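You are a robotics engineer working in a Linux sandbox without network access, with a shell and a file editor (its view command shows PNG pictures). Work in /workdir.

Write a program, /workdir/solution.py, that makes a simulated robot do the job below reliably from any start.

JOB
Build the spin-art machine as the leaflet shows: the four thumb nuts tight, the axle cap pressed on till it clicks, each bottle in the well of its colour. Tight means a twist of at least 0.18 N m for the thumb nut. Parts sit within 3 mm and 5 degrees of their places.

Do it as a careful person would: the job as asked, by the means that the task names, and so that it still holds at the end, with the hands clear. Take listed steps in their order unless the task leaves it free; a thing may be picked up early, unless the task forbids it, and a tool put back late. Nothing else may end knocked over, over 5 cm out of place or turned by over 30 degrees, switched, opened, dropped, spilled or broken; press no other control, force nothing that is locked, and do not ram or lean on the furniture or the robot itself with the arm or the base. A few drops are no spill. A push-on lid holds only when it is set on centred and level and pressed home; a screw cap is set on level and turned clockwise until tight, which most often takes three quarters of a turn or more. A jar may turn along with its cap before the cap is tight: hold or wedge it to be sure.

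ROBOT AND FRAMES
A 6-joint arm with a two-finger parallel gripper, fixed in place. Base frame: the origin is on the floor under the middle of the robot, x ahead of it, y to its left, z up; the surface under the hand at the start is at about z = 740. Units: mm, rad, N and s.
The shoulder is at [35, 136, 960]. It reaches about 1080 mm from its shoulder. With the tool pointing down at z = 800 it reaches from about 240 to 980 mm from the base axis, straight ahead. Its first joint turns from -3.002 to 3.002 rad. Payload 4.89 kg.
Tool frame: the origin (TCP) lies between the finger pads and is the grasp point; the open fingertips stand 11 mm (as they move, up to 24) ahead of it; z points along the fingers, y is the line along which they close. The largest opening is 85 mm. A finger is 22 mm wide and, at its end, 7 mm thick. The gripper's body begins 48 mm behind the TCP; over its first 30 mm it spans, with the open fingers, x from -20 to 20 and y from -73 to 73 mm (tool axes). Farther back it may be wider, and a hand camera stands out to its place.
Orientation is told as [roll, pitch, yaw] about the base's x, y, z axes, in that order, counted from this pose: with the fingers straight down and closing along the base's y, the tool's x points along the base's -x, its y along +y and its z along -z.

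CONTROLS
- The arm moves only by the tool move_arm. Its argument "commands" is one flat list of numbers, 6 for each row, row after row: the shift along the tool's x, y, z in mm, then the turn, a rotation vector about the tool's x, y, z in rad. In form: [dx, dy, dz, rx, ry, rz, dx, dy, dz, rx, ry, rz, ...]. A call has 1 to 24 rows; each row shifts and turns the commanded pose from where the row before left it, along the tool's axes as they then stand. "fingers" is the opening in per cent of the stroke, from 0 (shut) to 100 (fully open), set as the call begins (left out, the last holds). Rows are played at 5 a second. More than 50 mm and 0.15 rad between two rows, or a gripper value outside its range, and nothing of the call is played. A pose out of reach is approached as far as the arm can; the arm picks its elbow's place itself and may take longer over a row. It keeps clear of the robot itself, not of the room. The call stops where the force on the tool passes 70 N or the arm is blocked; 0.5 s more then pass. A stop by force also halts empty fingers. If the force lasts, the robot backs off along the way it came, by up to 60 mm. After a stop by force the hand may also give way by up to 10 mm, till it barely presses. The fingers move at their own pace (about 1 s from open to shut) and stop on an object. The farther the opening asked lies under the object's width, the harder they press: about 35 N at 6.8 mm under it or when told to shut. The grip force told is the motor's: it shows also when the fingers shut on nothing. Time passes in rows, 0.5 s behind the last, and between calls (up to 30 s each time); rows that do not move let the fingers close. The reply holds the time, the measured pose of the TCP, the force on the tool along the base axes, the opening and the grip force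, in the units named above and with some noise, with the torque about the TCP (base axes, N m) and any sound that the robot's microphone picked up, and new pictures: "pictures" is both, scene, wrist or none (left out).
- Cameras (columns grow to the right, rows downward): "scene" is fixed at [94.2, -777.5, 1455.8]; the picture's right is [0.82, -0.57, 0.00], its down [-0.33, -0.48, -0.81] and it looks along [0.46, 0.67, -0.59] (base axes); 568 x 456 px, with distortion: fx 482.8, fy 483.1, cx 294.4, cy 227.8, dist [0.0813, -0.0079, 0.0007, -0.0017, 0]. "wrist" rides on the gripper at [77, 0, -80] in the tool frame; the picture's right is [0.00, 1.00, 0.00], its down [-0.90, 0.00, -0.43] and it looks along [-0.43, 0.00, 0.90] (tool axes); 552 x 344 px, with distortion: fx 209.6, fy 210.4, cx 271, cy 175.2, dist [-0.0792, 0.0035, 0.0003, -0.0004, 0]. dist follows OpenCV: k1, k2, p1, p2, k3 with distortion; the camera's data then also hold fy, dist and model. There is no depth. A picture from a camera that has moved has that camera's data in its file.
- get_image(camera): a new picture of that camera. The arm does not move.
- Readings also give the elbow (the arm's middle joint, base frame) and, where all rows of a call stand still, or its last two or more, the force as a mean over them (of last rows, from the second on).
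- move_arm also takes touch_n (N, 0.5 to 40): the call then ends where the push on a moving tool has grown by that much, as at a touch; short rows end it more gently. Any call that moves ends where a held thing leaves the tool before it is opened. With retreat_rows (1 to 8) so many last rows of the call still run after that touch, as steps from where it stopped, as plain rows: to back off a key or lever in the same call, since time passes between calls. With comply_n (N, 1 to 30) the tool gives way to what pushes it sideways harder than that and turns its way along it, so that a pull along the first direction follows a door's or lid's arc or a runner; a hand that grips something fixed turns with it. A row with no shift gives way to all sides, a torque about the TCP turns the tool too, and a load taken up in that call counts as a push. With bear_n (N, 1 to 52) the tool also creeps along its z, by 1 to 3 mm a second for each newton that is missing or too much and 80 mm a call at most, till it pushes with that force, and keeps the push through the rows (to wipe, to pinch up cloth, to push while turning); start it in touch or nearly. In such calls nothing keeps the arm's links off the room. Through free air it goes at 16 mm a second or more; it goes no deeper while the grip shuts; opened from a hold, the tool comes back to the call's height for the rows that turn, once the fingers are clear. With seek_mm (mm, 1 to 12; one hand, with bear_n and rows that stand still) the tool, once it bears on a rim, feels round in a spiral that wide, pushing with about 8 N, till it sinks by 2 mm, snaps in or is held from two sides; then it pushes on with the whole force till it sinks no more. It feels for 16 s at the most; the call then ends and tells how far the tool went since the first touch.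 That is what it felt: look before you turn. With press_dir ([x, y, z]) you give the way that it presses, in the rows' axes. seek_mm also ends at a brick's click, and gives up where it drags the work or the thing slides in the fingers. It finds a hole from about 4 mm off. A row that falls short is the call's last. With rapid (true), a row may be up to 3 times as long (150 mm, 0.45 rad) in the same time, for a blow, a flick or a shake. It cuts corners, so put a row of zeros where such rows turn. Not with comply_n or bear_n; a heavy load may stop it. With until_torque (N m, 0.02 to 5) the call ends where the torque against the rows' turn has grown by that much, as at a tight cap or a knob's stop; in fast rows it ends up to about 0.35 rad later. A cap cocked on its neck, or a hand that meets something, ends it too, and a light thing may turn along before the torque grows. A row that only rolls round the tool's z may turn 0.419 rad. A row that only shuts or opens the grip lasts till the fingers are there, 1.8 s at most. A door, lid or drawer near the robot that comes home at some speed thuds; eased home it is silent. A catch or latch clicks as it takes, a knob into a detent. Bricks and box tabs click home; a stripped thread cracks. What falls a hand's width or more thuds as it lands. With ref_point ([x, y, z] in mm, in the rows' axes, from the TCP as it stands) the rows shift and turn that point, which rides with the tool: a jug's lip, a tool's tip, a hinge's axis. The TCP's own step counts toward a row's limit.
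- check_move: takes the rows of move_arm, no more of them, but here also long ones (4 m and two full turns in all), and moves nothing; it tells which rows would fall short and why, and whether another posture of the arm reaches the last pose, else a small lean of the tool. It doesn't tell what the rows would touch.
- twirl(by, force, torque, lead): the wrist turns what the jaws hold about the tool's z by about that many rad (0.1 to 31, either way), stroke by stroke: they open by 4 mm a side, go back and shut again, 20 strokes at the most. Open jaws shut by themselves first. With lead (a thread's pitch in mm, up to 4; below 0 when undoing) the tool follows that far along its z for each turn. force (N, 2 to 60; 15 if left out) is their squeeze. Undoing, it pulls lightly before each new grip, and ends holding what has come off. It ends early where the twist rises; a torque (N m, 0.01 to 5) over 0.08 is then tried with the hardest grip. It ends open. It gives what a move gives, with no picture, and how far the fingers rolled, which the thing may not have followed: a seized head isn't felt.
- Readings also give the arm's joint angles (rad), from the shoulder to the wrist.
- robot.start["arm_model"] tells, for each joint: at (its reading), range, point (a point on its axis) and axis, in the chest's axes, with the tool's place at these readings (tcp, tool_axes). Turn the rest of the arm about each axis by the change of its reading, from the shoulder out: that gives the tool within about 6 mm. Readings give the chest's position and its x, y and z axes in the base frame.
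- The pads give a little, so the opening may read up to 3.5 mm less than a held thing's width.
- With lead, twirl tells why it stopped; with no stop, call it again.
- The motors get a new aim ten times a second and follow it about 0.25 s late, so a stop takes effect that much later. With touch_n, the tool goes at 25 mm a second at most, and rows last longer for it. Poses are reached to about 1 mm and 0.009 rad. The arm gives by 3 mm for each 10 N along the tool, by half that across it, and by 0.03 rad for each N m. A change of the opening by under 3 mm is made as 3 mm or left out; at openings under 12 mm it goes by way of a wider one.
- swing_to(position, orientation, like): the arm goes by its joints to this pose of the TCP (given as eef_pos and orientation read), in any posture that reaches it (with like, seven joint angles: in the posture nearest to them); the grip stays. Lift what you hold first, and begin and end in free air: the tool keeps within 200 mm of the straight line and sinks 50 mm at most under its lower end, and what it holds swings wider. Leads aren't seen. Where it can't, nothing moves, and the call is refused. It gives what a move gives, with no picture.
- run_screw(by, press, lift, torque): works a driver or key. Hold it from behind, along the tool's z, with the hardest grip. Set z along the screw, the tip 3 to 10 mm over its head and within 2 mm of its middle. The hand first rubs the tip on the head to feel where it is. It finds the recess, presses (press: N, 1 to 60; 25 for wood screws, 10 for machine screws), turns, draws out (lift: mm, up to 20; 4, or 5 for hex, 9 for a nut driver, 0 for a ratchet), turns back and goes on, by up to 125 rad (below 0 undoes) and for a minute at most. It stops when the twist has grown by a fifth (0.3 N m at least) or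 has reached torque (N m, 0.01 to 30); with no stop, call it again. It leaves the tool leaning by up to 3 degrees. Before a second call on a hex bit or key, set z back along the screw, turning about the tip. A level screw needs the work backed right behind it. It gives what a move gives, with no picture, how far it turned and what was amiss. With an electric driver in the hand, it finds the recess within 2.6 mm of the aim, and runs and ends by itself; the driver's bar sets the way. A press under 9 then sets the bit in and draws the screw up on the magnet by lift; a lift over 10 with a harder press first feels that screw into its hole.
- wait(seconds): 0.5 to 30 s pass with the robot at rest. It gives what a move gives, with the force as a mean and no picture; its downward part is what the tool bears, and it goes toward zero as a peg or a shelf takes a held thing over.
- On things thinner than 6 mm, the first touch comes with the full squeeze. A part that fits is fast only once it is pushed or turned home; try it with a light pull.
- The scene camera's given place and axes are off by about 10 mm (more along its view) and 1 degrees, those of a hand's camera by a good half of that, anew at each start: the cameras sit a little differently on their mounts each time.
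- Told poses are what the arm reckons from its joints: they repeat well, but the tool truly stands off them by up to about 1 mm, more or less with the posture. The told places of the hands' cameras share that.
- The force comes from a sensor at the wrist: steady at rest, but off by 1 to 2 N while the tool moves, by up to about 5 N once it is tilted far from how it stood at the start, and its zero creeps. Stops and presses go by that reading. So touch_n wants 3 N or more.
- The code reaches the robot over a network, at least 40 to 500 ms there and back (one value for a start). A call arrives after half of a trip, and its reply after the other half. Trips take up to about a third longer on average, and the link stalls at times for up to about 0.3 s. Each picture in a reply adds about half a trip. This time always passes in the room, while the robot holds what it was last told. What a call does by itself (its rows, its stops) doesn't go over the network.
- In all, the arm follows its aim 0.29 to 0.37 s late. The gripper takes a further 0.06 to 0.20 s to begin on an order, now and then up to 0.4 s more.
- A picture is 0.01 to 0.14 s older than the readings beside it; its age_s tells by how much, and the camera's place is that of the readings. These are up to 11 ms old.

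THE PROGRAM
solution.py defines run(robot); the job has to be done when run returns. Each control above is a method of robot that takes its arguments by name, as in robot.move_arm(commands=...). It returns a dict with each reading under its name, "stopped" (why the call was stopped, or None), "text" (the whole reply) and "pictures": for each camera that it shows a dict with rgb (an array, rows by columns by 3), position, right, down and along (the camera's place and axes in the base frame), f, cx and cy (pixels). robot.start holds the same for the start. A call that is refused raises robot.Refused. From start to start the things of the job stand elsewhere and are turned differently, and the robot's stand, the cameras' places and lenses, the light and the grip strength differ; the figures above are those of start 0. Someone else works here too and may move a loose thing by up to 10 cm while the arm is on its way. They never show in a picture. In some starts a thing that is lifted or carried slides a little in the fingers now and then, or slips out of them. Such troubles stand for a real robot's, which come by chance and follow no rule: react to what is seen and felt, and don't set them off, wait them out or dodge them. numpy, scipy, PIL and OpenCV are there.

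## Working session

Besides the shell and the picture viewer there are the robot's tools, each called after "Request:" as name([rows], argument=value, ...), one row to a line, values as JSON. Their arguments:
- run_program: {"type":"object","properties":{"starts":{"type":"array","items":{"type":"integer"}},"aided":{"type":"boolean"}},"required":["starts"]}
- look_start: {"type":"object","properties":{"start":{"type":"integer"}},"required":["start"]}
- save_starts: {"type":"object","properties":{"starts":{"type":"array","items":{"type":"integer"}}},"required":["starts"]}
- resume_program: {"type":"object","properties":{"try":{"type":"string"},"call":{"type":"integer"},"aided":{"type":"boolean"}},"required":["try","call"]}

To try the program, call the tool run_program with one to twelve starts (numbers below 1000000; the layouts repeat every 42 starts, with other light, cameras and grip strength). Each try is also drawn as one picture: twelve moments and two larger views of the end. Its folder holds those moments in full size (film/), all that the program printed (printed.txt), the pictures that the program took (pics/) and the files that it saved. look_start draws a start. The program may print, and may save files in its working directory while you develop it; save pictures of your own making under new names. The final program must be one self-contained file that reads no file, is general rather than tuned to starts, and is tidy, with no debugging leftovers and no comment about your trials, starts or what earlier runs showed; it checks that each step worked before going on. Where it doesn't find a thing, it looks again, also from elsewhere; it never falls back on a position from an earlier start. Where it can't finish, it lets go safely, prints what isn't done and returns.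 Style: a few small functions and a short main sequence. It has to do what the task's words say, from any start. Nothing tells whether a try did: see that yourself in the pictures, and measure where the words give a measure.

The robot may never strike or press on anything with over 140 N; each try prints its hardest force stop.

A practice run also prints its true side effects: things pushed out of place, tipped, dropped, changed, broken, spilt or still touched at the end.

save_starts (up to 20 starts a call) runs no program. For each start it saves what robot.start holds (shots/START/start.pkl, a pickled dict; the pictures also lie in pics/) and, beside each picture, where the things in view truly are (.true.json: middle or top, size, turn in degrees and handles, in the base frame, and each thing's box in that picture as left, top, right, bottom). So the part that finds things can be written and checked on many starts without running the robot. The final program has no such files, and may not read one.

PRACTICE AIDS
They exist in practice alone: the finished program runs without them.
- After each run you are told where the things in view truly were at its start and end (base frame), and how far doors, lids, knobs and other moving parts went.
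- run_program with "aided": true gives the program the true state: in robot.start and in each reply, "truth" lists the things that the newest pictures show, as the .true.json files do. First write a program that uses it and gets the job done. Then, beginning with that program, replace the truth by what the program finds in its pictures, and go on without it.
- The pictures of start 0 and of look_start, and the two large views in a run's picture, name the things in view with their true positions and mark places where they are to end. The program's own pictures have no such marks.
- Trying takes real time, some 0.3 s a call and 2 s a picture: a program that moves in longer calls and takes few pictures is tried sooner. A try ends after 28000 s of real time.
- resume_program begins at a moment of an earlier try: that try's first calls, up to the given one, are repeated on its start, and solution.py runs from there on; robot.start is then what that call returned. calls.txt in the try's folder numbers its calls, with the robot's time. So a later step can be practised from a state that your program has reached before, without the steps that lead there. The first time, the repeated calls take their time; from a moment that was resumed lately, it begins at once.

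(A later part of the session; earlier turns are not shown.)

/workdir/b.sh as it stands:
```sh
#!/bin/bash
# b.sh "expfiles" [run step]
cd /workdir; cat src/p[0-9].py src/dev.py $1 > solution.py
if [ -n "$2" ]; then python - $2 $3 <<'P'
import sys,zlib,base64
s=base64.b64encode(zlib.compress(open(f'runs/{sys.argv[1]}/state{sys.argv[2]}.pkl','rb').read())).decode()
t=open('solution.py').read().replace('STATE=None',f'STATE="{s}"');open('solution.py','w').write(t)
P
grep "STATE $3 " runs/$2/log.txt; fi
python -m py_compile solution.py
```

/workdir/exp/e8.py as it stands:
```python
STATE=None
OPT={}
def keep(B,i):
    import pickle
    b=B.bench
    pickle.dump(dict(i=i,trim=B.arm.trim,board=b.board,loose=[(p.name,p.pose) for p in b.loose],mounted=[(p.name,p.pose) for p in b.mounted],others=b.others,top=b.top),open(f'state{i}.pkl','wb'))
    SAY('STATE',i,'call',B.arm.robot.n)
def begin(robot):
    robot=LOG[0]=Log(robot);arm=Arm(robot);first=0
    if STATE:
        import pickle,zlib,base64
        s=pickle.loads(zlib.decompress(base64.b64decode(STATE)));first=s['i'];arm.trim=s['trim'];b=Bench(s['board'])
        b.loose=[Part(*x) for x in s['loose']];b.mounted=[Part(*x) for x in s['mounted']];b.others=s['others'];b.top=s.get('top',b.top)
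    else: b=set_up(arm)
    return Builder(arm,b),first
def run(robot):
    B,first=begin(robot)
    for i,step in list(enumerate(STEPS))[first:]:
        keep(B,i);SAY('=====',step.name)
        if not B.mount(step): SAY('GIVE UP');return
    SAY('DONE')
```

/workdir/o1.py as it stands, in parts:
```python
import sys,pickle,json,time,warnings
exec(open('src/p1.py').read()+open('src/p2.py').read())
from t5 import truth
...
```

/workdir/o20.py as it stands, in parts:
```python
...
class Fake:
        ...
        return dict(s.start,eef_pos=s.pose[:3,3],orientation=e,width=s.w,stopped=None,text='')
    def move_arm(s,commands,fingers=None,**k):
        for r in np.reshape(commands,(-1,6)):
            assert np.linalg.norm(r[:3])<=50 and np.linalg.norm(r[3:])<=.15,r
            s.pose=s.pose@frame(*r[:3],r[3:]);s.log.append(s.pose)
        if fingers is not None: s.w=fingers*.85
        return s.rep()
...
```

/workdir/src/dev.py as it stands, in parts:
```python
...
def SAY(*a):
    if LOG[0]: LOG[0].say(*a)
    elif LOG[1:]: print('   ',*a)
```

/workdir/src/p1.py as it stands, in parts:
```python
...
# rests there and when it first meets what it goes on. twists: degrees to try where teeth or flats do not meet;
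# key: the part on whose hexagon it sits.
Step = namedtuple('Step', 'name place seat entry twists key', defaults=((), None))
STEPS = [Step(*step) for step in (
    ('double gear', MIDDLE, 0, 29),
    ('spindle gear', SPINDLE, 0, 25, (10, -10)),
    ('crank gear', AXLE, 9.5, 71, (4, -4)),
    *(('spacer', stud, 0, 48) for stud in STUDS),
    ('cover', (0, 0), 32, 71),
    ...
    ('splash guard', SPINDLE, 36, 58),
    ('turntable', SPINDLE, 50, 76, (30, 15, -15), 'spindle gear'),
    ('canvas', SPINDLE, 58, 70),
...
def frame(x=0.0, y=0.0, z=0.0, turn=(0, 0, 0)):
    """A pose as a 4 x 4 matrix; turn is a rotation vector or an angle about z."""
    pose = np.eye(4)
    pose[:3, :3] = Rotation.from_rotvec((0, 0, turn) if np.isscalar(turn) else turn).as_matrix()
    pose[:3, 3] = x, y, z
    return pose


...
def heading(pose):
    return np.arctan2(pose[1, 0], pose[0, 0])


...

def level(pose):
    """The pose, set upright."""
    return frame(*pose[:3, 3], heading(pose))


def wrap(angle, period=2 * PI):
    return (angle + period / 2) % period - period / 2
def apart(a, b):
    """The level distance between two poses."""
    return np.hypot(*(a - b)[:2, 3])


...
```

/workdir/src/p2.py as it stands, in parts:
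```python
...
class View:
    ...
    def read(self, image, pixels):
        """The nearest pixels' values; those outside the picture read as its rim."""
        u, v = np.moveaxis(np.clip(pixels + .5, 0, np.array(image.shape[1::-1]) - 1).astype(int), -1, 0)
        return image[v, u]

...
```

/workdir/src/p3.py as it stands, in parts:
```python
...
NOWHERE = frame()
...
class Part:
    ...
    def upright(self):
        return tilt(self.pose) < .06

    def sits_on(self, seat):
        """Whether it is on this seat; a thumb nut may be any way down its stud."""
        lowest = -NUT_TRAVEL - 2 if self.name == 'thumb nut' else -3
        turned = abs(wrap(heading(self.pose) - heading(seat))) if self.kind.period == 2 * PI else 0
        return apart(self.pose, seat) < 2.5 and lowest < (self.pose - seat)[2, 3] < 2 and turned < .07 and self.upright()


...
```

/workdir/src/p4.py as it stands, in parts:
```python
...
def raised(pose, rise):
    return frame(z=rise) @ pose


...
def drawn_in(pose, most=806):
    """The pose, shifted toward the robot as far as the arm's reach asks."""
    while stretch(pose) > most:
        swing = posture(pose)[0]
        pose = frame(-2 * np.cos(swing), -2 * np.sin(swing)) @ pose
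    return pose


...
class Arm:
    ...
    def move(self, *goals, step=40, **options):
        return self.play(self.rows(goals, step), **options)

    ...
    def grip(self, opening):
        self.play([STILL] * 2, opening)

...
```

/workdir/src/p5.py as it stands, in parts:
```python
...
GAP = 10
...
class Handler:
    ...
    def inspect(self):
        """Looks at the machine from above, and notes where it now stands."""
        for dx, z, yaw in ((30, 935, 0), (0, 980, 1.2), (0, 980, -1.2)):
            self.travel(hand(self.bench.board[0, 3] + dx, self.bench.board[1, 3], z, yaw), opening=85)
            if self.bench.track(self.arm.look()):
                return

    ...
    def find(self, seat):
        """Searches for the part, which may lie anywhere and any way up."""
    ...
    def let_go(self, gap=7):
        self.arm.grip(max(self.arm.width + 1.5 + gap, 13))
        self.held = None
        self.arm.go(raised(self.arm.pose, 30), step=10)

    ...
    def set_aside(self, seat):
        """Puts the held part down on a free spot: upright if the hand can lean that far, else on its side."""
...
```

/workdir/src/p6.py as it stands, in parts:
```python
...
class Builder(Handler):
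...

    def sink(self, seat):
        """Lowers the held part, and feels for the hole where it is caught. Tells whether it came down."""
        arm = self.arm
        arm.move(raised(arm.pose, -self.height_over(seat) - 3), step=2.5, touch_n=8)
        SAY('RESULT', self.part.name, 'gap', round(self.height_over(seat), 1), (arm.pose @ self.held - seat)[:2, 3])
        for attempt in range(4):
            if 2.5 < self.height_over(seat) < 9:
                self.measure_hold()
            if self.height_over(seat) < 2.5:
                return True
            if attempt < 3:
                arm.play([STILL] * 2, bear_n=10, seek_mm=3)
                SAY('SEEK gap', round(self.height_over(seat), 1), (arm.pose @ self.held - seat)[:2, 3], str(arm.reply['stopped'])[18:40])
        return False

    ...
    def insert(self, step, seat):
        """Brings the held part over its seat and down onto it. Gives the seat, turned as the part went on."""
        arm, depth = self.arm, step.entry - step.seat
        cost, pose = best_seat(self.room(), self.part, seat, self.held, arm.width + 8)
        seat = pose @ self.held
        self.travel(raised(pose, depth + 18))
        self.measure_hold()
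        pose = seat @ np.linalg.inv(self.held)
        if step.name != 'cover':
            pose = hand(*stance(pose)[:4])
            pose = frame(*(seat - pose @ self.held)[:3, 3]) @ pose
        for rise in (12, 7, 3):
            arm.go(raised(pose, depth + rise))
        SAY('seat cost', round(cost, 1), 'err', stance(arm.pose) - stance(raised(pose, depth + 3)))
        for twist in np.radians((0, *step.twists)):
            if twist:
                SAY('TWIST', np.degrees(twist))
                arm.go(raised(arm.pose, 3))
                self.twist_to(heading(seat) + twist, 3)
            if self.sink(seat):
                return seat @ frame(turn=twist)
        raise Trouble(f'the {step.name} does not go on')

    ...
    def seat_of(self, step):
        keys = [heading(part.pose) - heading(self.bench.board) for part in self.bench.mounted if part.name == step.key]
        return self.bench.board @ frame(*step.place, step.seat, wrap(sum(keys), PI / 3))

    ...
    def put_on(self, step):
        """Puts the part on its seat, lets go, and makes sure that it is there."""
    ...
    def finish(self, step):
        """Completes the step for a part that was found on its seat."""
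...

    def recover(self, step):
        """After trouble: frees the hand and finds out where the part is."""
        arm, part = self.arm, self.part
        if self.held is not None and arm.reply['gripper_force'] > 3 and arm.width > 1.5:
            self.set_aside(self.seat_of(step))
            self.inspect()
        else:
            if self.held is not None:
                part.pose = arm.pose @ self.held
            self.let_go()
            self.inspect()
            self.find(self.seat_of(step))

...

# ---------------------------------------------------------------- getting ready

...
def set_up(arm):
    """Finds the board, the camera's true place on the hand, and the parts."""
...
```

```bash
cd /workdir; python - <<'E'
import re
p=open('src/p1.py').read()
p=p.replace('''def level(pose):
    """The pose, set upright."""
    return frame(*pose[:3, 3], heading(pose))


''','');open('src/p1.py','w').write(p)
E
for s in 1 2 5 6; do echo "--- $s"; sed -n '/===== turntable/,/===== canvas/p' runs/014_start$s/log.txt | sed -n '/in hand/,$p' | grep -v "pictures" | sed 's/stop=stopped/S/; s/move_arm //; s/o=\[[^]]*\]//' | cut -c1-300 | head -16; done
```

```text
--- 1
    in hand [  0.95 -43.51  33.13] change [ 1.31  0.69 -1.13] [ 0.08 -0.05  1.55] 0.77
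#357 n=1 {} -> t=913.6 p=[637.0, 232.2, 889.2]  F=[0.8, 0.7, -0.1] T=[-0.09, 0.11, -0.03] w=3.5 g=25.4 stop=None 
#358 n=1 {} -> t=914.6 p=[637.9, 233.0, 884.9]  F=[1.1, 0.8, 0.5] T=[-0.09, 0.14, -0.02] w=3.5 g=26.0 stop=None 
#359 n=1 {} -> t=915.7 p=[636.4, 232.8, 880.6]  F=[0.9, 1.1, -0.1] T=[-0.13, 0.11, -0.04] w=3.5 g=25.7 stop=None 
    seat cost 118.3 err [-0.75 -0.08  0.15 -0.01  0.    0.  ]
#360 n=13 {'touch_n': 8} -> t=919.4 p=[637.8, 233.3, 853.9]  F=[0.9, 1.0, 2.9] T=[-0.22, 0.11, -0.03] w=4.1 g=26.0 S in row 13: the force on the tool changed by as much as was asked; the commanded pose now lies on the row's line, as far along as the tool got 
    RESULT turntable gap 2.6 [0.51 0.38]
    in hand [  1.28 -43.16  29.21] change [ 0.34  0.35 -3.92] [ 0.63 -0.41  0.59] 0.58
#362 n=2 {'bear_n': 10, 'seek_mm': 3} -> t=927.0 p=[641.4, 235.3, 842.2]  F=[3.05, 2.18, 7.08] T=[-0.31, 0.18, -0.01] w=4.9 g=27.6 S in row 2: it sank and bears again, or is held from two sides; the commanded pose is now the measured one the tool went since the first touch: [3.8, 1.9, -11.7]
    SEEK gap 1.4 [0.7  1.02] it sank and bears agai
#363 n=2 {'fingers': 15.76} -> t=929.2 p=[640.2, 234.2, 843.4]  F=[-2.95, -2.29, 4.61] T=[-0.15, 0.0, -0.08] w=11.3 g=0.1 stop=None 
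#364 n=4 {} -> t=931.0 p=[641.6, 235.3, 871.0]  F=[0.8, 1.3, -0.5] T=[-0.19, 0.11, -0.06] w=12.8 g=0.0 stop=None 
#365 n=9 {'fingers': 100.0} -> t=933.8 p=[636.1, 141.6, 935.4]  F=[0.8, 1.1, 0.4] T=[-0.17, 0.14, -0.05] w=84.7 g=0.1 stop=None 
    track [ 0.92 -0.25] -0.51 0.5 [607.62 141.76]
    after [0.68 0.29] 2.9 0.35 [1.0, 0.74, 1.0]
    STATE 14 call 366
--- 2
    in hand [ 0.33 43.41 32.92] change [ 0.08 -1.35  0.32] [ 0.04  0.22 -0.01] 0.78
#345 n=1 {} -> t=953.2 p=[719.9, 274.4, 889.1]  F=[0.1, 0.4, 0.6] T=[-0.01, 0.01, 0.01] w=3.1 g=33.6 stop=None 
#346 n=1 {} -> t=954.5 p=[720.0, 274.1, 885.2]  F=[0.1, 0.4, 0.1] T=[0.0, 0.0, 0.0] w=3.1 g=34.5 stop=None 
#347 n=1 {} -> t=955.7 p=[719.3, 275.4, 879.8]  F=[-0.3, 0.7, 0.5] T=[-0.06, -0.06, 0.01] w=3.1 g=33.9 stop=None 
    seat cost 434.3 err [-0.49  1.01 -0.54  0.    0.   -0.  ]
#348 n=13 {'touch_n': 8} -> t=959.4 p=[719.3, 275.3, 855.5]  F=[-0.7, 0.9, 1.9] T=[-0.08, -0.15, 0.0] w=3.1 g=34.4 S in row 13: the force on the tool changed by as much as was asked; the commanded pose now lies on the row's line, as far along as the tool got 
    RESULT turntable gap 4.4 [-0.36  0.81]
    in hand [ 0.55 43.31 30.4 ] change [ 0.22 -0.09 -2.52] [-0.64 -0.13 -0.3 ] 0.66
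#350 n=2 {'bear_n': 10, 'seek_mm': 3} -> t=967.7 p=[715.6, 278.1, 845.2]  F=[-1.52, 1.52, 7.71] T=[-0.18, -0.11, -0.07] w=3.8 g=34.7 S in row 2: it sank and bears again, or is held from two sides; the commanded pose is now the measured one the tool went since the first touch: [-3.6, 2.8, -10.5]
    SEEK gap 3.1 [-1.07  1.38] it sank and bears agai
    in hand [ 0.67 43.65 27.44] change [ 0.12  0.34 -2.97] [-0.31 -0.03 -0.16] 0.47
#352 n=2 {'bear_n': 10, 'seek_mm': 3} -> t=981.8 p=[714.7, 274.3, 844.9]  F=[-1.0, 1.61, 8.15] T=[-0.27, -0.15, 0.0] w=3.8 g=35.1 S in row 2: it sank and bears again, or is held from two sides; the commanded pose is now the measured one the tool went since the first touch: [-0.9, -3.6, -0.5]
    SEEK gap 6.1 [-0.66 -0.57] it sank and bears agai
    in hand [ 0.67 43.62 26.91] change [ 0.   -0.04 -0.53] [-0.39 -0.07 -0.01] 0.46
#354 n=2 {'bear_n': 10, 'seek_mm': 3} -> t=999.0 p=[715.1, 273.0, 844.7]  F=[0.03, 2.89, 8.03] T=[-0.15, -0.04, 0.02] w=3.5 g=34.3 S in row 2: it sank and bears again, or is held from two sides; the commanded pose is now the measured one the tool went since the first touch: [0.3, -1.8, -0.5]
    SEEK gap 8.0 [-0.58 -3.27] it sank and bears agai
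--- 5
    in hand [ -0.59 -42.78  32.7 ] change [-0.63  0.86 -1.72] [-0.22  0.05 -0.74] 0.76
#379 n=1 {} -> t=875.8 p=[665.4, 152.4, 888.7]  F=[0.2, 0.0, -1.0] T=[-0.03, 0.06, 0.01] w=4.3 g=23.7 stop=None 
#380 n=1 {} -> t=876.6 p=[664.8, 150.9, 882.9]  F=[0.2, 0.0, -0.9] T=[-0.04, 0.07, 0.02] w=4.3 g=23.6 stop=None 
#381 n=1 {} -> t=877.5 p=[665.0, 152.1, 879.5]  F=[0.4, 0.1, -0.4] T=[-0.05, 0.1, 0.01] w=4.3 g=23.2 stop=None 
    seat cost 273.9 err [-0.26  0.46 -0.02 -0.    0.    0.  ]
#382 n=13 {'touch_n': 8} -> t=880.7 p=[664.6, 151.7, 855.5]  F=[-2.2, -0.5, 1.6] T=[-0.08, 0.07, -0.06] w=4.3 g=23.7 S in row 13: the force on the tool changed by as much as was asked; the commanded pose now lies on the row's line, as far along as the tool got 
    RESULT turntable gap 5.1 [-0.59 -0.09]
    in hand [ -0.26 -42.79  30.73] change [ 0.32 -0.01 -1.97] [0.49 0.33 0.25] 0.7
#384 n=2 {'bear_n': 10, 'seek_mm': 3} -> t=885.7 p=[660.4, 151.3, 842.4]  F=[-3.23, -0.09, 6.02] T=[-0.08, -0.06, -0.02] w=5.8 g=24.5 S in row 2: it sank and bears again, or is held from two sides; the commanded pose is now the measured one the tool went since the first touch: [-4.2, -0.5, -12.7]
    SEEK gap -1.5 [-1.86 -0.27] it sank and bears agai
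#385 n=2 {'fingers': 16.82} -> t=887.6 p=[661.8, 151.3, 843.8]  F=[2.69, 0.37, 2.07] T=[-0.02, 0.09, -0.04] w=13.0 g=0.0 stop=None 
#386 n=4 {} -> t=889.1 p=[661.1, 151.7, 871.3]  F=[0.2, 0.4, -0.9] T=[-0.07, 0.03, -0.01] w=14.0 g=0.1 stop=None 
#387 n=15 {'fingers': 100.0} -> t=893.0 p=[738.9, 91.8, 934.8]  F=[0.0, 0.8, -0.8] T=[-0.14, 0.01, 0.0] w=85.0 g=0.1 stop=None 
    track [-0.34 -0.44] 0.21 0.54 [707.9   92.05]
    after [-2.04 -2.57] 0.1 0.27 [1.0, 0.99, 1.0]
    STATE 14 call 388
--- 6
    in hand [  0.46 -43.22  33.09] change [ 0.31  0.95 -0.94] [-0.08  0.04  0.34] 0.72
#385 n=1 {} -> t=1002.5 p=[642.2, 292.1, 888.5]  F=[-0.5, 0.6, -0.1] T=[-0.07, -0.05, 0.02] w=3.1 g=24.4 stop=None 
#386 n=1 {} -> t=1003.7 p=[642.4, 292.3, 884.4]  F=[-0.6, 0.5, -0.2] T=[-0.04, -0.07, 0.0] w=3.1 g=24.4 stop=None 
#387 n=1 {} -> t=1004.9 p=[642.1, 292.0, 880.4]  F=[-0.7, 0.3, -0.7] T=[-0.03, -0.07, 0.02] w=3.1 g=24.6 stop=None 
    seat cost 304.9 err [-0.25 -0.07  0.29 -0.01  0.    0.  ]
#388 n=13 {'touch_n': 8} -> t=1008.4 p=[641.7, 291.9, 850.3]  F=[-2.0, 1.6, 4.4] T=[-0.25, -0.06, -0.05] w=3.1 g=24.1 stop=None 
    RESULT turntable gap -0.8 [-0.77 -0.21]
#389 n=2 {'fingers': 15.29} -> t=1010.4 p=[641.7, 291.8, 850.6]  F=[-0.88, 0.86, 0.43] T=[-0.15, -0.08, -0.02] w=12.7 g=0.2 stop=None 
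#390 n=4 {} -> t=1012.1 p=[642.3, 291.3, 877.6]  F=[-0.9, 0.6, -0.7] T=[-0.06, -0.09, -0.03] w=12.7 g=0.1 stop=None 
#391 n=4 {'fingers': 100.0} -> t=1014.1 p=[686.8, 191.2, 935.2]  F=[-1.0, 1.0, -0.5] T=[-0.13, -0.1, -0.01] w=85.2 g=0.1 stop=None 
    track [-0.16  0.47] 0.17 0.51 [656.36 191.72]
    after [-0.93 -1.73] -0.9 0.67 [1.0, 0.97, 1.0]
    STATE 14 call 392
    ===== canvas
```

```bash
cd /workdir; python - <<'E'
p=open('src/p1.py').read()
p=p.replace('''# key: the part on whose hexagon it sits.
Step = namedtuple('Step', 'name place seat entry twists key', defaults=((), None))''','''# key: the part on whose hexagon it sits; push: the force, in N, with which it is set down.
Step = namedtuple('Step', 'name place seat entry twists key push', defaults=((), None, 8))''')
p=p.replace("(30, 15, -15), 'spindle gear'),","(30, 15, -15), 'spindle gear', 3.5),")
open('src/p1.py','w').write(p)
p=open('src/p6.py').read()
p=p.replace("def sink(self, seat):","def sink(self, seat, push):").replace("step=2.5, touch_n=8)","step=2.5, touch_n=push)").replace("bear_n=10, seek_mm=3","bear_n=1.25 * push, seek_mm=3").replace("if self.sink(seat):","if self.sink(seat, step.push):")
old=p[p.index("    def recover(self, step):"):p.index("# ---------------------------------------------------------------- getting ready")]
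new='''    def holding(self):
        return self.held is not None and self.arm.reply['gripper_force'] > 3 and self.arm.width > 1.5

    def recover(self, step):
        """After trouble: frees the hand and finds out where the part is."""
        if self.holding():
            self.set_aside(self.seat_of(step))
            self.inspect()
        else:
            if self.held is not None:
                self.part.pose = self.arm.pose @ self.held
            self.let_go()
            self.inspect()
            self.find(self.seat_of(step))

    def mount(self, step):
        """Does a step of the leaflet, with new attempts after trouble. Tells whether it is done."""
        seat, self.failed = self.seat_of(step), []
        alike = [part for part in self.bench.loose if part.name == step.name]
        self.part = min(alike, key=lambda part: apart(part.pose, seat))
        for attempt in range(8):
            try:
                if attempt or self.part.pose is NOWHERE:
                    self.recover(step)
                if self.part.sits_on(self.seat_of(step)):
                    SAY('FINISH')
                    self.finish(step)
                else:
                    self.put_on(step)
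                return True
            except (Trouble, self.arm.robot.Refused) as trouble:
                SAY('TROUBLE', str(trouble)[:70], self.arm.pose[:3, 3], self.arm.sounds)
                print(f'{step.name}: {trouble}')
        if self.holding():
            self.set_aside(seat)
        return False


'''
p=p.replace(old,new)
p=p.rstrip()+'''


def withdraw(arm):
    """Opens the hand and lifts it clear of everything."""
    arm.grip(arm.width + GAP)
    arm.move(drawn_in(raised(arm.pose, max(1020 - arm.pose[2, 3], 0))))


def run(robot):
    arm, steps = Arm(robot), list(STEPS)
    try:
        builder = Builder(arm, set_up(arm))
        while steps and builder.mount(steps[0]):
            steps.pop(0)
    except (Trouble, robot.Refused) as trouble:
        print(f'Stopped: {trouble}')
    withdraw(arm)
    print('Not done: ' + ', '.join(step.name for step in steps) if steps else 'The machine is built.')


'''
open('src/p6.py','w').write(p)
p=open('exp/e8.py').read()
p=p.replace("SAY('GIVE UP');return\n    SAY('DONE')","SAY('GIVE UP');break\n    else: SAY('DONE')\n    withdraw(B.arm)")
open('exp/e8.py','w').write(p)
E
tail -8 exp/e8.py; ./b.sh exp/e8.py
```

```text
    return Builder(arm,b),first
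def run(robot):
    B,first=begin(robot)
    for i,step in list(enumerate(STEPS))[first:]:
        keep(B,i);SAY('=====',step.name)
        if not B.mount(step): SAY('GIVE UP');break
    else: SAY('DONE')
    withdraw(B.arm)
```

Request:
run_program(starts=[12,13,14,15,16,17,18,19])

```text
start 12: the program ran to its end; ended at 1445 s after 322 calls; force stops 0; side effects: none; picture: runs/016_start12/film.png
truly, at the start (base frame, mm): spindle gear middle [433.0, -77.0, 769.0], turned -99.0 degrees; double gear middle [637.0, -350.0, 755.0], turned 20.0 degrees; crank gear middle [545.0, -71.0, 765.0], turned 171.0 degrees; spacer middle [878.0, 124.0, 756.0], turned -52.0 degrees; spacer middle [840.0, 255.0, 756.0], turned -116.0 degrees; spacer middle [887.0, 222.0, 756.0], turned 80.0 degrees; spacer middle [898.0, 348.0, 756.0], turned 108.0 degrees; gear cover middle [622.0, 363.0, 750.0], turned 175.0 degrees; splash guard middle [860.0, -191.0, 760.0], turned -87.0 degrees; turntable middle [815.0, -336.0, 750.0], turned -15.0 degrees; round canvas middle [668.0, 520.0, 748.0], turned 49.0 degrees; crank middle [694.0, -178.0, 760.0], turned -152.0 degrees; dropper bottle middle [815.0, 500.0, 780.0], turned -102.0 degrees; dropper bottle middle [555.0, 158.0, 780.0], turned 167.0 degrees; thumb nut middle [643.0, 122.0, 746.0], turned -69.0 degrees; thumb nut middle [611.0, 69.0, 746.0], turned -153.0 degrees
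truly, at the end (base frame, mm): spindle gear middle [758.0, 101.0, 797.0], turned -150.0 degrees; double gear middle [758.0, 43.0, 783.0], turned -117.0 degrees; crank gear middle [507.0, -3.0, 765.0], turned 170.0 degrees; spacer middle [878.0, 124.0, 756.0], turned -52.0 degrees; spacer middle [840.0, 255.0, 756.0], turned -116.0 degrees; spacer middle [887.0, 222.0, 756.0], turned 80.0 degrees; spacer middle [898.0, 348.0, 756.0], turned 108.0 degrees; gear cover middle [622.0, 363.0, 750.0], turned 175.0 degrees; splash guard middle [860.0, -191.0, 760.0], turned -87.0 degrees; turntable middle [815.0, -336.0, 750.0], turned -15.0 degrees; round canvas middle [668.0, 520.0, 748.0], turned 49.0 degrees; crank middle [694.0, -178.0, 760.0], turned -152.0 degrees; dropper bottle middle [815.0, 500.0, 780.0], turned -102.0 degrees; thumb nut middle [643.0, 122.0, 746.0], turned -69.0 degrees; thumb nut middle [630.0, -197.0, 746.0], turned 177.0 degrees; screw-on top middle [843.0, -505.0, 747.0], turned -90.0 degrees
crank gear: the crank gear is not where it was
crank gear: the crank gear is not to be found
crank gear: the crank gear is not to be found
crank gear: the crank gear is not to be found
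crank gear: the crank gear is not to be found
crank gear: the crank gear is not to be found
crank gear: the crank gear is not to be found
crank gear: the crank gear is not to be found

start 13: the program ran to its end; ended at 1384 s after 574 calls; force stops 0; side effects: none; picture: runs/016_start13/film.png
truly, at the start (base frame, mm): spindle gear middle [730.0, -274.0, 769.0], turned 129.0 degrees; double gear middle [566.0, -184.0, 755.0], turned -122.0 degrees; crank gear middle [586.0, -29.0, 765.0], turned -89.0 degrees; spacer middle [973.0, 451.0, 756.0], turned 129.0 degrees; spacer middle [813.0, 241.0, 756.0], turned 144.0 degrees; spacer middle [787.0, 325.0, 756.0], turned -27.0 degrees; spacer middle [861.0, 451.0, 756.0], turned 175.0 degrees; gear cover middle [678.0, 470.0, 750.0], turned 0.0 degrees; splash guard middle [756.0, -75.0, 760.0], turned -93.0 degrees; turntable middle [874.0, -253.0, 750.0], turned -124.0 degrees; round canvas middle [845.0, 640.0, 748.0], turned 36.0 degrees; crank middle [485.0, 243.0, 760.0], turned 150.0 degrees; dropper bottle middle [381.0, 513.0, 780.0], turned 62.0 degrees; dropper bottle middle [620.0, 617.0, 780.0], turned 85.0 degrees; thumb nut middle [436.0, 452.0, 746.0], turned -98.0 degrees; thumb nut middle [464.0, 99.0, 746.0], turned 132.0 degrees
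truly, at the end (base frame, mm): double gear middle [656.0, 192.0, 783.0], turned -91.0 degrees; crank gear middle [656.0, 129.0, 803.0], turned 31.0 degrees; spacer middle [720.0, 67.0, 784.0], turned 68.0 degrees; spacer middle [592.0, 312.0, 784.0], turned -135.0 degrees; spacer middle [594.0, 66.0, 784.0], turned 79.0 degrees; gear cover middle [656.0, 189.0, 810.0], turned -90.0 degrees; splash guard middle [654.0, 250.0, 824.0], turned 30.0 degrees; turntable middle [656.0, 249.0, 828.0], turned -26.0 degrees; round canvas middle [655.0, 250.0, 834.0], turned 4.0 degrees; crank middle [656.0, 113.0, 835.0], turned -89.0 degrees; dropper bottle middle [596.0, 168.0, 844.0], turned 33.0 degrees; dropper bottle middle [715.0, 169.0, 844.0], turned -5.0 degrees; thumb nut middle [592.0, 312.0, 810.0], turned -112.0 degrees; thumb nut middle [594.0, 66.0, 810.0], turned 121.0 degrees; thumb nut middle [720.0, 67.0, 810.0], turned 123.0 degrees; thumb nut middle [718.0, 313.0, 810.0], turned -150.0 degrees
spindle gear: the spindle gear is not between the fingers
spacer: something is in the way of the fingers
spacer: the spacer is not in the fingers

start 14: the program ran to its end; ended at 1618 s after 758 calls; force stops 0; side effects: none; picture: runs/016_start14/film.png
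truly, at the start (base frame, mm): spindle gear middle [874.0, 7.0, 769.0], turned -172.0 degrees; double gear middle [442.0, 241.0, 755.0], turned -75.0 degrees; crank gear middle [543.0, 61.0, 765.0], turned -174.0 degrees; spacer middle [449.0, 506.0, 756.0], turned -99.0 degrees; spacer middle [751.0, 460.0, 756.0], turned 38.0 degrees; spacer middle [724.0, 220.0, 756.0], turned -154.0 degrees; gear cover middle [628.0, 620.0, 750.0], turned 0.0 degrees; splash guard middle [723.0, 105.0, 760.0], turned -90.0 degrees; turntable middle [712.0, -33.0, 750.0], turned -86.0 degrees; round canvas middle [510.0, 747.0, 748.0], turned 5.0 degrees; crank middle [734.0, 293.0, 760.0], turned -16.0 degrees; dropper bottle middle [401.0, 681.0, 780.0], turned 148.0 degrees; dropper bottle middle [609.0, 813.0, 780.0], turned 95.0 degrees; thumb nut middle [416.0, 551.0, 746.0], turned -161.0 degrees; thumb nut middle [371.0, 587.0, 746.0], turned 89.0 degrees; thumb nut middle [439.0, 447.0, 746.0], turned -33.0 degrees
truly, at the end (base frame, mm): double gear middle [606.0, 338.0, 783.0], turned -91.0 degrees; crank gear middle [604.0, 275.0, 803.0], turned -93.0 degrees; spacer middle [547.0, 460.0, 784.0], turned -61.0 degrees; spacer middle [540.0, 214.0, 784.0], turned 104.0 degrees; spacer middle [666.0, 211.0, 784.0], turned -118.0 degrees; gear cover middle [606.0, 336.0, 810.0], turned -91.0 degrees; splash guard middle [609.0, 396.0, 824.0], turned -1.0 degrees; turntable middle [608.0, 397.0, 828.0], turned -32.0 degrees; round canvas middle [608.0, 396.0, 834.0], turned 95.0 degrees; crank middle [604.0, 260.0, 835.0], turned -93.0 degrees; dropper bottle middle [547.0, 318.0, 844.0], turned 178.0 degrees; dropper bottle middle [665.0, 314.0, 844.0], turned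 -27.0 degrees; thumb nut middle [546.0, 461.0, 810.0], turned -171.0 degrees; thumb nut middle [672.0, 457.0, 810.0], turned 52.0 degrees; thumb nut middle [666.0, 211.0, 810.0], turned -45.0 degrees; thumb nut middle [540.0, 215.0, 810.0], turned 99.0 degrees
spacer: something is in the way of the fingers
spacer: the spacer is out of reach
spacer: the spacer is out of reach
spacer: the spacer is out of reach
spacer: the spacer is out of reach
crank: the crank cannot be taken upright

start 15: the program ran to its end; ended at 1140 s after 501 calls; force stops 0; side effects: none; picture: runs/016_start15/film.png
truly, at the start (base frame, mm): spindle gear middle [618.0, -292.0, 769.0], turned 15.0 degrees; double gear middle [785.0, -357.0, 755.0], turned -112.0 degrees; crank gear middle [622.0, -121.0, 765.0], turned -107.0 degrees; spacer middle [652.0, 80.0, 756.0], turned 10.0 degrees; spacer middle [789.0, 506.0, 756.0], turned 153.0 degrees; spacer middle [953.0, 79.0, 756.0], turned 29.0 degrees; spacer middle [952.0, 251.0, 756.0], turned 82.0 degrees; gear cover middle [828.0, 370.0, 750.0], turned 0.0 degrees; splash guard middle [873.0, -194.0, 760.0], turned -86.0 degrees; turntable middle [1029.0, -343.0, 750.0], turned 55.0 degrees; round canvas middle [655.0, 514.0, 748.0], turned -124.0 degrees; crank middle [945.0, -68.0, 760.0], turned -102.0 degrees; dropper bottle middle [1036.0, 353.0, 780.0], turned -10.0 degrees; dropper bottle middle [551.0, 277.0, 780.0], turned 109.0 degrees; thumb nut middle [648.0, 331.0, 746.0], turned 3.0 degrees; thumb nut middle [672.0, -28.0, 746.0], turned -136.0 degrees
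truly, at the end (base frame, mm): double gear middle [806.0, 93.0, 783.0], turned -90.0 degrees; crank gear middle [807.0, 30.0, 803.0], turned -149.0 degrees; spacer middle [743.0, 214.0, 784.0], turned 102.0 degrees; spacer middle [870.0, 214.0, 784.0], turned -138.0 degrees; spacer middle [870.0, -32.0, 784.0], turned -48.0 degrees; spacer middle [744.0, -32.0, 784.0], turned -48.0 degrees; gear cover middle [807.0, 90.0, 810.0], turned -90.0 degrees; splash guard middle [807.0, 151.0, 824.0], turned -111.0 degrees; turntable middle [807.0, 150.0, 828.0], turned 28.0 degrees; round canvas middle [807.0, 151.0, 834.0], turned -130.0 degrees; crank middle [807.0, 14.0, 835.0], turned -89.0 degrees; dropper bottle middle [747.0, 69.0, 844.0], turned 25.0 degrees; dropper bottle middle [867.0, 70.0, 844.0], turned 19.0 degrees; thumb nut middle [744.0, 213.0, 810.0], turned 20.0 degrees; thumb nut middle [870.0, -33.0, 810.0], turned -140.0 degrees; thumb nut middle [870.0, 213.0, 810.0], turned 18.0 degrees

start 16: the program ran to its end; ended at 1349 s after 306 calls; force stops 0; side effects: none; picture: runs/016_start16/film.png
truly, at the start (base frame, mm): spindle gear middle [450.0, -227.0, 769.0], turned -61.0 degrees; double gear middle [578.0, -170.0, 755.0], turned 114.0 degrees; crank gear middle [793.0, -209.0, 765.0], turned -101.0 degrees; spacer middle [512.0, 105.0, 756.0], turned 147.0 degrees; spacer middle [948.0, 359.0, 756.0], turned 86.0 degrees; spacer middle [913.0, 50.0, 756.0], turned 136.0 degrees; spacer middle [862.0, -106.0, 756.0], turned 101.0 degrees; gear cover middle [779.0, 301.0, 750.0], turned 3.0 degrees; splash guard middle [943.0, -361.0, 760.0], turned -173.0 degrees; turntable middle [721.0, -419.0, 750.0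], turned 102.0 degrees; round canvas middle [747.0, 539.0, 748.0], turned 100.0 degrees; crank middle [621.0, -45.0, 760.0], turned -28.0 degrees; dropper bottle middle [670.0, 452.0, 780.0], turned -108.0 degrees; dropper bottle middle [530.0, 516.0, 780.0], turned -86.0 degrees; thumb nut middle [548.0, 237.0, 746.0], turned 83.0 degrees; thumb nut middle [572.0, 14.0, 746.0], turned 24.0 degrees
truly, at the end (base frame, mm): spindle gear middle [758.0, 100.0, 797.0], turned 30.0 degrees; double gear middle [759.0, 42.0, 783.0], turned 91.0 degrees; crank gear middle [760.0, -21.0, 803.0], turned 30.0 degrees; spacer middle [512.0, 105.0, 756.0], turned 147.0 degrees; spacer middle [948.0, 359.0, 756.0], turned 86.0 degrees; spacer middle [913.0, 50.0, 756.0], turned 136.0 degrees; spacer middle [862.0, -106.0, 756.0], turned 101.0 degrees; gear cover middle [779.0, 301.0, 750.0], turned 3.0 degrees; splash guard middle [943.0, -361.0, 760.0], turned -173.0 degrees; turntable middle [721.0, -419.0, 750.0], turned 102.0 degrees; round canvas middle [747.0, 539.0, 748.0], turned 100.0 degrees; crank middle [621.0, -45.0, 760.0], turned -28.0 degrees; dropper bottle middle [670.0, 452.0, 780.0], turned -108.0 degrees; dropper bottle middle [530.0, 516.0, 780.0], turned -86.0 degrees; thumb nut middle [548.0, 237.0, 746.0], turned 83.0 degrees; thumb nut middle [572.0, 14.0, 746.0], turned 24.0 degrees
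crank gear: the crank gear does not look right
crank gear: something is in the way of the fingers
crank gear: something is in the way of the fingers
crank gear: something is in the way of the fingers
crank gear: something is in the way of the fingers
crank gear: something is in the way of the fingers
crank gear: something is in the way of the fingers
crank gear: something is in the way of the fingers

start 17: the program ran to its end; ended at 1146 s after 395 calls; force stops 0; side effects: none; picture: runs/016_start17/film.png
truly, at the start (base frame, mm): spindle gear middle [680.0, -336.0, 769.0], turned 55.0 degrees; double gear middle [707.0, -197.0, 755.0], turned -169.0 degrees; crank gear middle [453.0, -20.0, 765.0], turned -167.0 degrees; spacer middle [808.0, 221.0, 756.0], turned 23.0 degrees; spacer middle [780.0, 581.0, 756.0], turned 26.0 degrees; spacer middle [763.0, 472.0, 756.0], turned -88.0 degrees; spacer middle [734.0, 427.0, 756.0], turned -101.0 degrees; gear cover middle [523.0, 510.0, 750.0], turned -157.0 degrees; splash guard middle [761.0, -45.0, 760.0], turned -80.0 degrees; turntable middle [926.0, -149.0, 750.0], turned 173.0 degrees; round canvas middle [764.0, 686.0, 748.0], turned -153.0 degrees; crank middle [801.0, 112.0, 760.0], turned -84.0 degrees; dropper bottle middle [904.0, 570.0, 780.0], turned 109.0 degrees; dropper bottle middle [583.0, 692.0, 780.0], turned -64.0 degrees; thumb nut middle [792.0, 363.0, 746.0], turned -118.0 degrees; thumb nut middle [543.0, -29.0, 746.0], turned -107.0 degrees
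truly, at the end (base frame, mm): spindle gear middle [659.0, 248.0, 797.0], turned 29.0 degrees; double gear middle [659.0, 190.0, 783.0], turned -91.0 degrees; crank gear middle [659.0, 127.0, 803.0], turned -91.0 degrees; spacer middle [721.0, 64.0, 784.0], turned -159.0 degrees; spacer middle [722.0, 310.0, 784.0], turned 2.0 degrees; spacer middle [595.0, 65.0, 784.0], turned 161.0 degrees; spacer middle [597.0, 311.0, 784.0], turned -34.0 degrees; gear cover middle [659.0, 187.0, 810.0], turned -90.0 degrees; splash guard middle [629.0, -196.0, 760.0], turned -98.0 degrees; turntable middle [926.0, -149.0, 750.0], turned 173.0 degrees; round canvas middle [764.0, 686.0, 748.0], turned -153.0 degrees; crank middle [801.0, 112.0, 760.0], turned -84.0 degrees; dropper bottle middle [904.0, 570.0, 780.0], turned 109.0 degrees; dropper bottle middle [583.0, 692.0, 780.0], turned -64.0 degrees; thumb nut middle [792.0, 363.0, 746.0], turned -118.0 degrees; thumb nut middle [608.0, -232.0, 750.0], turned 177.0 degrees
spacer: stopped in row 5: the held thing left the tool; the commanded pose is now the measured one
thumb nut: stopped in row 5: the held thing left the tool; the commanded pose is now the measured one
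thumb nut: stopped in row 10: the held thing left the tool; the commanded pose is now the measured one
thumb nut: something is in the way of the fingers
thumb nut: something is in the way of the fingers
thumb nut: something is in the way of the fingers
thumb nut: something is in the way of the fingers
thumb nut: something is in the way of the fingers
thumb nut: something is in the way of the fingers

start 18: the program ran to its end; ended at 2057 s after 1026 calls; force stops 0; side effects: none; picture: runs/016_start18/film.png
truly, at the start (base frame, mm): spindle gear middle [602.0, -188.0, 769.0], turned 160.0 degrees; double gear middle [723.0, -191.0, 755.0], turned -90.0 degrees; crank gear middle [539.0, -5.0, 765.0], turned 177.0 degrees; spacer middle [858.0, 323.0, 756.0], turned 162.0 degrees; spacer middle [901.0, 477.0, 756.0], turned 23.0 degrees; spacer middle [879.0, 266.0, 756.0], turned -69.0 degrees; spacer middle [802.0, 419.0, 756.0], turned -8.0 degrees; gear cover middle [618.0, 411.0, 750.0], turned -3.0 degrees; splash guard middle [873.0, -95.0, 760.0], turned -90.0 degrees; turntable middle [1012.0, -215.0, 750.0], turned -104.0 degrees; round canvas middle [839.0, 561.0, 748.0], turned 169.0 degrees; crank middle [887.0, 80.0, 760.0], turned -94.0 degrees; dropper bottle middle [847.0, 443.0, 780.0], turned -102.0 degrees; dropper bottle middle [865.0, 381.0, 780.0], turned -86.0 degrees; thumb nut middle [885.0, 161.0, 746.0], turned -166.0 degrees; thumb nut middle [559.0, 116.0, 746.0], turned 106.0 degrees
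truly, at the end (base frame, mm): double gear middle [751.0, 143.0, 783.0], turned -94.0 degrees; crank gear middle [748.0, 81.0, 803.0], turned -92.0 degrees; spacer middle [692.0, 267.0, 784.0], turned 115.0 degrees; spacer middle [818.0, 262.0, 784.0], turned -123.0 degrees; spacer middle [809.0, 16.0, 784.0], turned -1.0 degrees; spacer middle [683.0, 21.0, 784.0], turned -123.0 degrees; gear cover middle [750.0, 141.0, 810.0], turned -92.0 degrees; splash guard middle [752.0, 200.0, 824.0], turned -145.0 degrees; turntable middle [752.0, 201.0, 828.0], turned -113.0 degrees; round canvas middle [752.0, 201.0, 834.0], turned -73.0 degrees; crank middle [885.0, 64.0, 760.0], turned -45.0 degrees; dropper bottle middle [847.0, 443.0, 780.0], turned -102.0 degrees; dropper bottle middle [865.0, 381.0, 780.0], turned -86.0 degrees; thumb nut middle [809.0, 16.0, 810.0], turned -165.0 degrees; thumb nut middle [683.0, 21.0, 810.0], turned 165.0 degrees; thumb nut middle [692.0, 267.0, 810.0], turned -147.0 degrees
canvas: the canvas does not go on
crank: the crank cannot be taken upright
crank: the crank cannot be taken upright
crank: the crank cannot be taken upright
crank: the crank cannot be taken upright
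crank: the crank cannot be taken upright
crank: the crank cannot be taken upright
crank: the crank cannot be taken upright
crank: the crank cannot be taken upright

start 19: the program ran to its end; ended at 2324 s after 1027 calls; force stops 0; side effects: none; picture: runs/016_start19/film.png
truly, at the start (base frame, mm): spindle gear middle [497.0, -47.0, 769.0], turned 71.0 degrees; double gear middle [549.0, -274.0, 755.0], turned 14.0 degrees; crank gear middle [608.0, -146.0, 765.0], turned 71.0 degrees; spacer middle [605.0, 602.0, 756.0], turned -158.0 degrees; spacer middle [551.0, 133.0, 756.0], turned 89.0 degrees; spacer middle [551.0, 179.0, 756.0], turned 52.0 degrees; spacer middle [771.0, 310.0, 756.0], turned -81.0 degrees; gear cover middle [735.0, 433.0, 750.0], turned -2.0 degrees; splash guard middle [763.0, -109.0, 760.0], turned -90.0 degrees; turntable middle [787.0, -286.0, 750.0], turned -85.0 degrees; round canvas middle [780.0, 627.0, 748.0], turned -4.0 degrees; crank middle [834.0, 163.0, 760.0], turned -84.0 degrees; dropper bottle middle [499.0, 502.0, 780.0], turned 95.0 degrees; dropper bottle middle [849.0, 694.0, 780.0], turned -88.0 degrees; thumb nut middle [483.0, 168.0, 746.0], turned -43.0 degrees; thumb nut middle [491.0, 41.0, 746.0], turned -174.0 degrees
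truly, at the end (base frame, mm): double gear middle [707.0, 147.0, 783.0], turned -90.0 degrees; crank gear middle [708.0, 83.0, 803.0], turned 30.0 degrees; spacer middle [769.0, 268.0, 784.0], turned -86.0 degrees; spacer middle [771.0, 22.0, 784.0], turned 37.0 degrees; spacer middle [643.0, 266.0, 784.0], turned 151.0 degrees; spacer middle [645.0, 21.0, 784.0], turned 106.0 degrees; gear cover middle [707.0, 144.0, 810.0], turned -89.0 degrees; splash guard middle [707.0, 204.0, 824.0], turned -112.0 degrees; turntable middle [706.0, 204.0, 828.0], turned -62.0 degrees; round canvas middle [706.0, 204.0, 834.0], turned 21.0 degrees; crank middle [837.0, 160.0, 760.0], turned -31.0 degrees; dropper bottle middle [499.0, 502.0, 780.0], turned 95.0 degrees; dropper bottle middle [849.0, 694.0, 780.0], turned -88.0 degrees; thumb nut middle [643.0, 267.0, 810.0], turned -14.0 degrees; thumb nut middle [645.0, 21.0, 810.0], turned -117.0 degrees; thumb nut middle [769.0, 268.0, 810.0], turned -67.0 degrees
splash guard: something is in the way of the fingers
splash guard: stopped in row 4: the held thing left the tool; the commanded pose is now the measured one
crank: the crank cannot be taken upright
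crank: the crank cannot be taken upright
crank: the crank cannot be taken upright
crank: the crank cannot be taken upright
crank: the crank cannot be taken upright
crank: the crank cannot be taken upright
crank: the crank cannot be taken upright
crank: the crank cannot be taken upright
```

```bash
cd /workdir; cat > sec.sh <<'E'
#!/bin/bash
# sec.sh run stateIndex [n lines] [all]
if [ -n "$4" ]; then sed -n "/STATE $2 call/,/STATE $(($2+1)) call/p" runs/$1/log.txt | sed 's/stop=stopped/S/; s/move_arm //; s/stop=None//; s/; the commanded pose.*//' | cut -c1-210 | head -${3:-30}
else sed -n "/STATE $2 call/,/STATE $(($2+1)) call/p" runs/$1/log.txt | grep -v '^#' | grep -v CHECK | cut -c5-170 | head -${3:-30}; fi
E
chmod +x sec.sh; echo 12; ./sec.sh 016_start12 2 16; echo 16; ./sec.sh 016_start16 2 26; echo 18;./sec.sh 016_start18 15 16; echo 19; ./sec.sh 016_start19 15 10
```

```text
12
STATE 2 call 66
===== crank gear
plan crank gear [544.97 -74.39] cost 0.0
sight []
TROUBLE the crank gear is not where it was [545.2 -75.7 858.5] 
track [ 0.07 -0.26] 0.05 158 [758.02  40.17]
ranked [(0, 0.0), (0, 0.0), (0, 0.0)]
EXAMINE [544.97 -74.39 779.72] 120 nothing
ranked [(0, 0.0), (70, 0.0), (70, 0.0)]
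EXAMINE [ 832.1  -499.64  790.18] 120 nothing
ranked [(0, 0.0), (0, 0.0), (0, 0.0)]
EXAMINE [516.68  -0.44 767.59] 120 nothing
TROUBLE the crank gear is not to be found [518.1 -25.7 887.6] 
track [ 0.29 -0.04] -0.0 180 [758.3   40.12]
ranked [(0, 0.0), (0, 0.0), (0, 0.0)]
EXAMINE [544.97 -74.39 779.72] 120 nothing
16
STATE 2 call 64
===== crank gear
plan crank gear [ 792.59 -208.88] cost 0.0
sight [(array([ 793.08, -209.06]), 1.33)]
fit [ 793.15 -209.33  739.72] 7.1 0.64
close [-0.11  0.51  1.06] tool [ 0.85  0.13 38.12] turn 12.16 0.64
in hand [ 0.81  0.11 39.03] change [-0.03 -0.02  0.91] [ 0.07 -0.07 -0.25] -0.07
seat cost 2.6 err [0.55 0.94 0.05 0.   0.   0.  ]
RESULT crank gear gap 57.6 [ 0.72 -0.78]
SEEK gap 57.5 [-1.67 -1.78] it sank and bears agai
SEEK gap 57.6 [-4.05 -2.94] it sank and bears agai
SEEK gap 50.3 [ 0.69 -5.58] it sank and bears agai
TWIST 4.0
RESULT crank gear gap 52.5 [ 0.82 -5.28]
SEEK gap -0.3 [ 1.64 -6.96] it sank and bears agai
track [-0.27  0.49] -0.25 180 [757.32  40.23]
after [0.  1.2] 0.25
TROUBLE the crank gear does not look right [787.5  40.4 935. ] 
track [-0.18 -0.08] 0.02 181 [757.15  40.15]
ranked [(180, 5.44), (0, 4.39), (0, 0.0)]
EXAMINE [757.   -20.77 779.72] 120 [757.25 -20.97 786.5 ] tilt 180.0 foot 735.5 0.47
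ranked [(0, 4.12), (0, 0.0), (0, 0.0)]
EXAMINE [757.25 -20.97 766.93] 75 [757.28 -20.89 778.94] tilt 0.0 foot 778.9 0.54
ranked [(180, 5.34), (0, 4.43), (0, 0.0)]
EXAMINE [757.28 -20.89 798.51] 75 [757.26 -20.82 786.87] tilt 180.0 foot 735.9 0.55
ranked [(180, 5.54), (0, 4.52), (0, 0.0)]
18
STATE 15 call 432
===== crank
plan lean crank [887.49  94.35] cost 0.0 [16.   20.    1.57 35.7   0.  ] 0.0 [-4.48 -0.    0.  ]
sight [(array([887.77,  94.69]), 1.7)]
fit [887.79  94.79 740.02] -94.1 0.8
close [-0.08 -0.03  0.44] tool [ 0.09 35.92 43.77] turn -0.01 0.71
aside [886.93  78.28 740.05] pitch 0 [-3.69 -0.23  0.  ] tilt 0
plan lean crank [886.93  78.28] cost 0.0 [16.   20.    1.57 35.7   0.  ] 0.0 [-3.71 -0.    0.  ]
sight [(array([887.03,  78.86]), 1.75)]
fit [887.07  78.99 740.02] -93.8 0.83
close [-0.04  0.12  0.23] tool [ 0.8  35.63 44.33] turn -0.19 0.67
aside [886.5   78.2  740.09] pitch 0 [-2.07  0.11 -0.  ] tilt 0
plan lean crank [886.5  78.2] cost 0.0 [16.   20.    1.57 35.7   0.  ] 0.0 [-2.01 -0.    0.  ]
sight [(array([887.44,  78.88]), 1.73)]
fit [887.44  79.01 740.02] -92.5 0.8
close [-0.13  0.07  0.42] tool [ 0.28 36.12 43.39] turn -0.28 0.67
19
STATE 15 call 433
===== crank
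plan lean crank [832.63 178.8 ] cost 0.9 [16.   20.    1.57 35.7   0.  ] -5.0 [ 5.54 -5.    0.  ]
sight [(array([832.52, 178.26]), 1.75)]
fit [832.6  178.24 739.92] -83.9 0.81
close [-0.31  0.06  0.66] tool [-2.36 35.5  44.45] turn -0.56 0.76
aside [836.36 174.2  739.93] pitch -5 [ 7.2  -4.87  0.  ] tilt 0
plan lean crank [836.36 174.2 ] cost 0.3 [16.   20.    1.92 35.7   0.  ] 0.0 [26.59 -0.    0.  ]
sight [(array([836.12, 174.66]), 1.73)]
fit [836.13 174.43 739.92] -82.9 0.82
```

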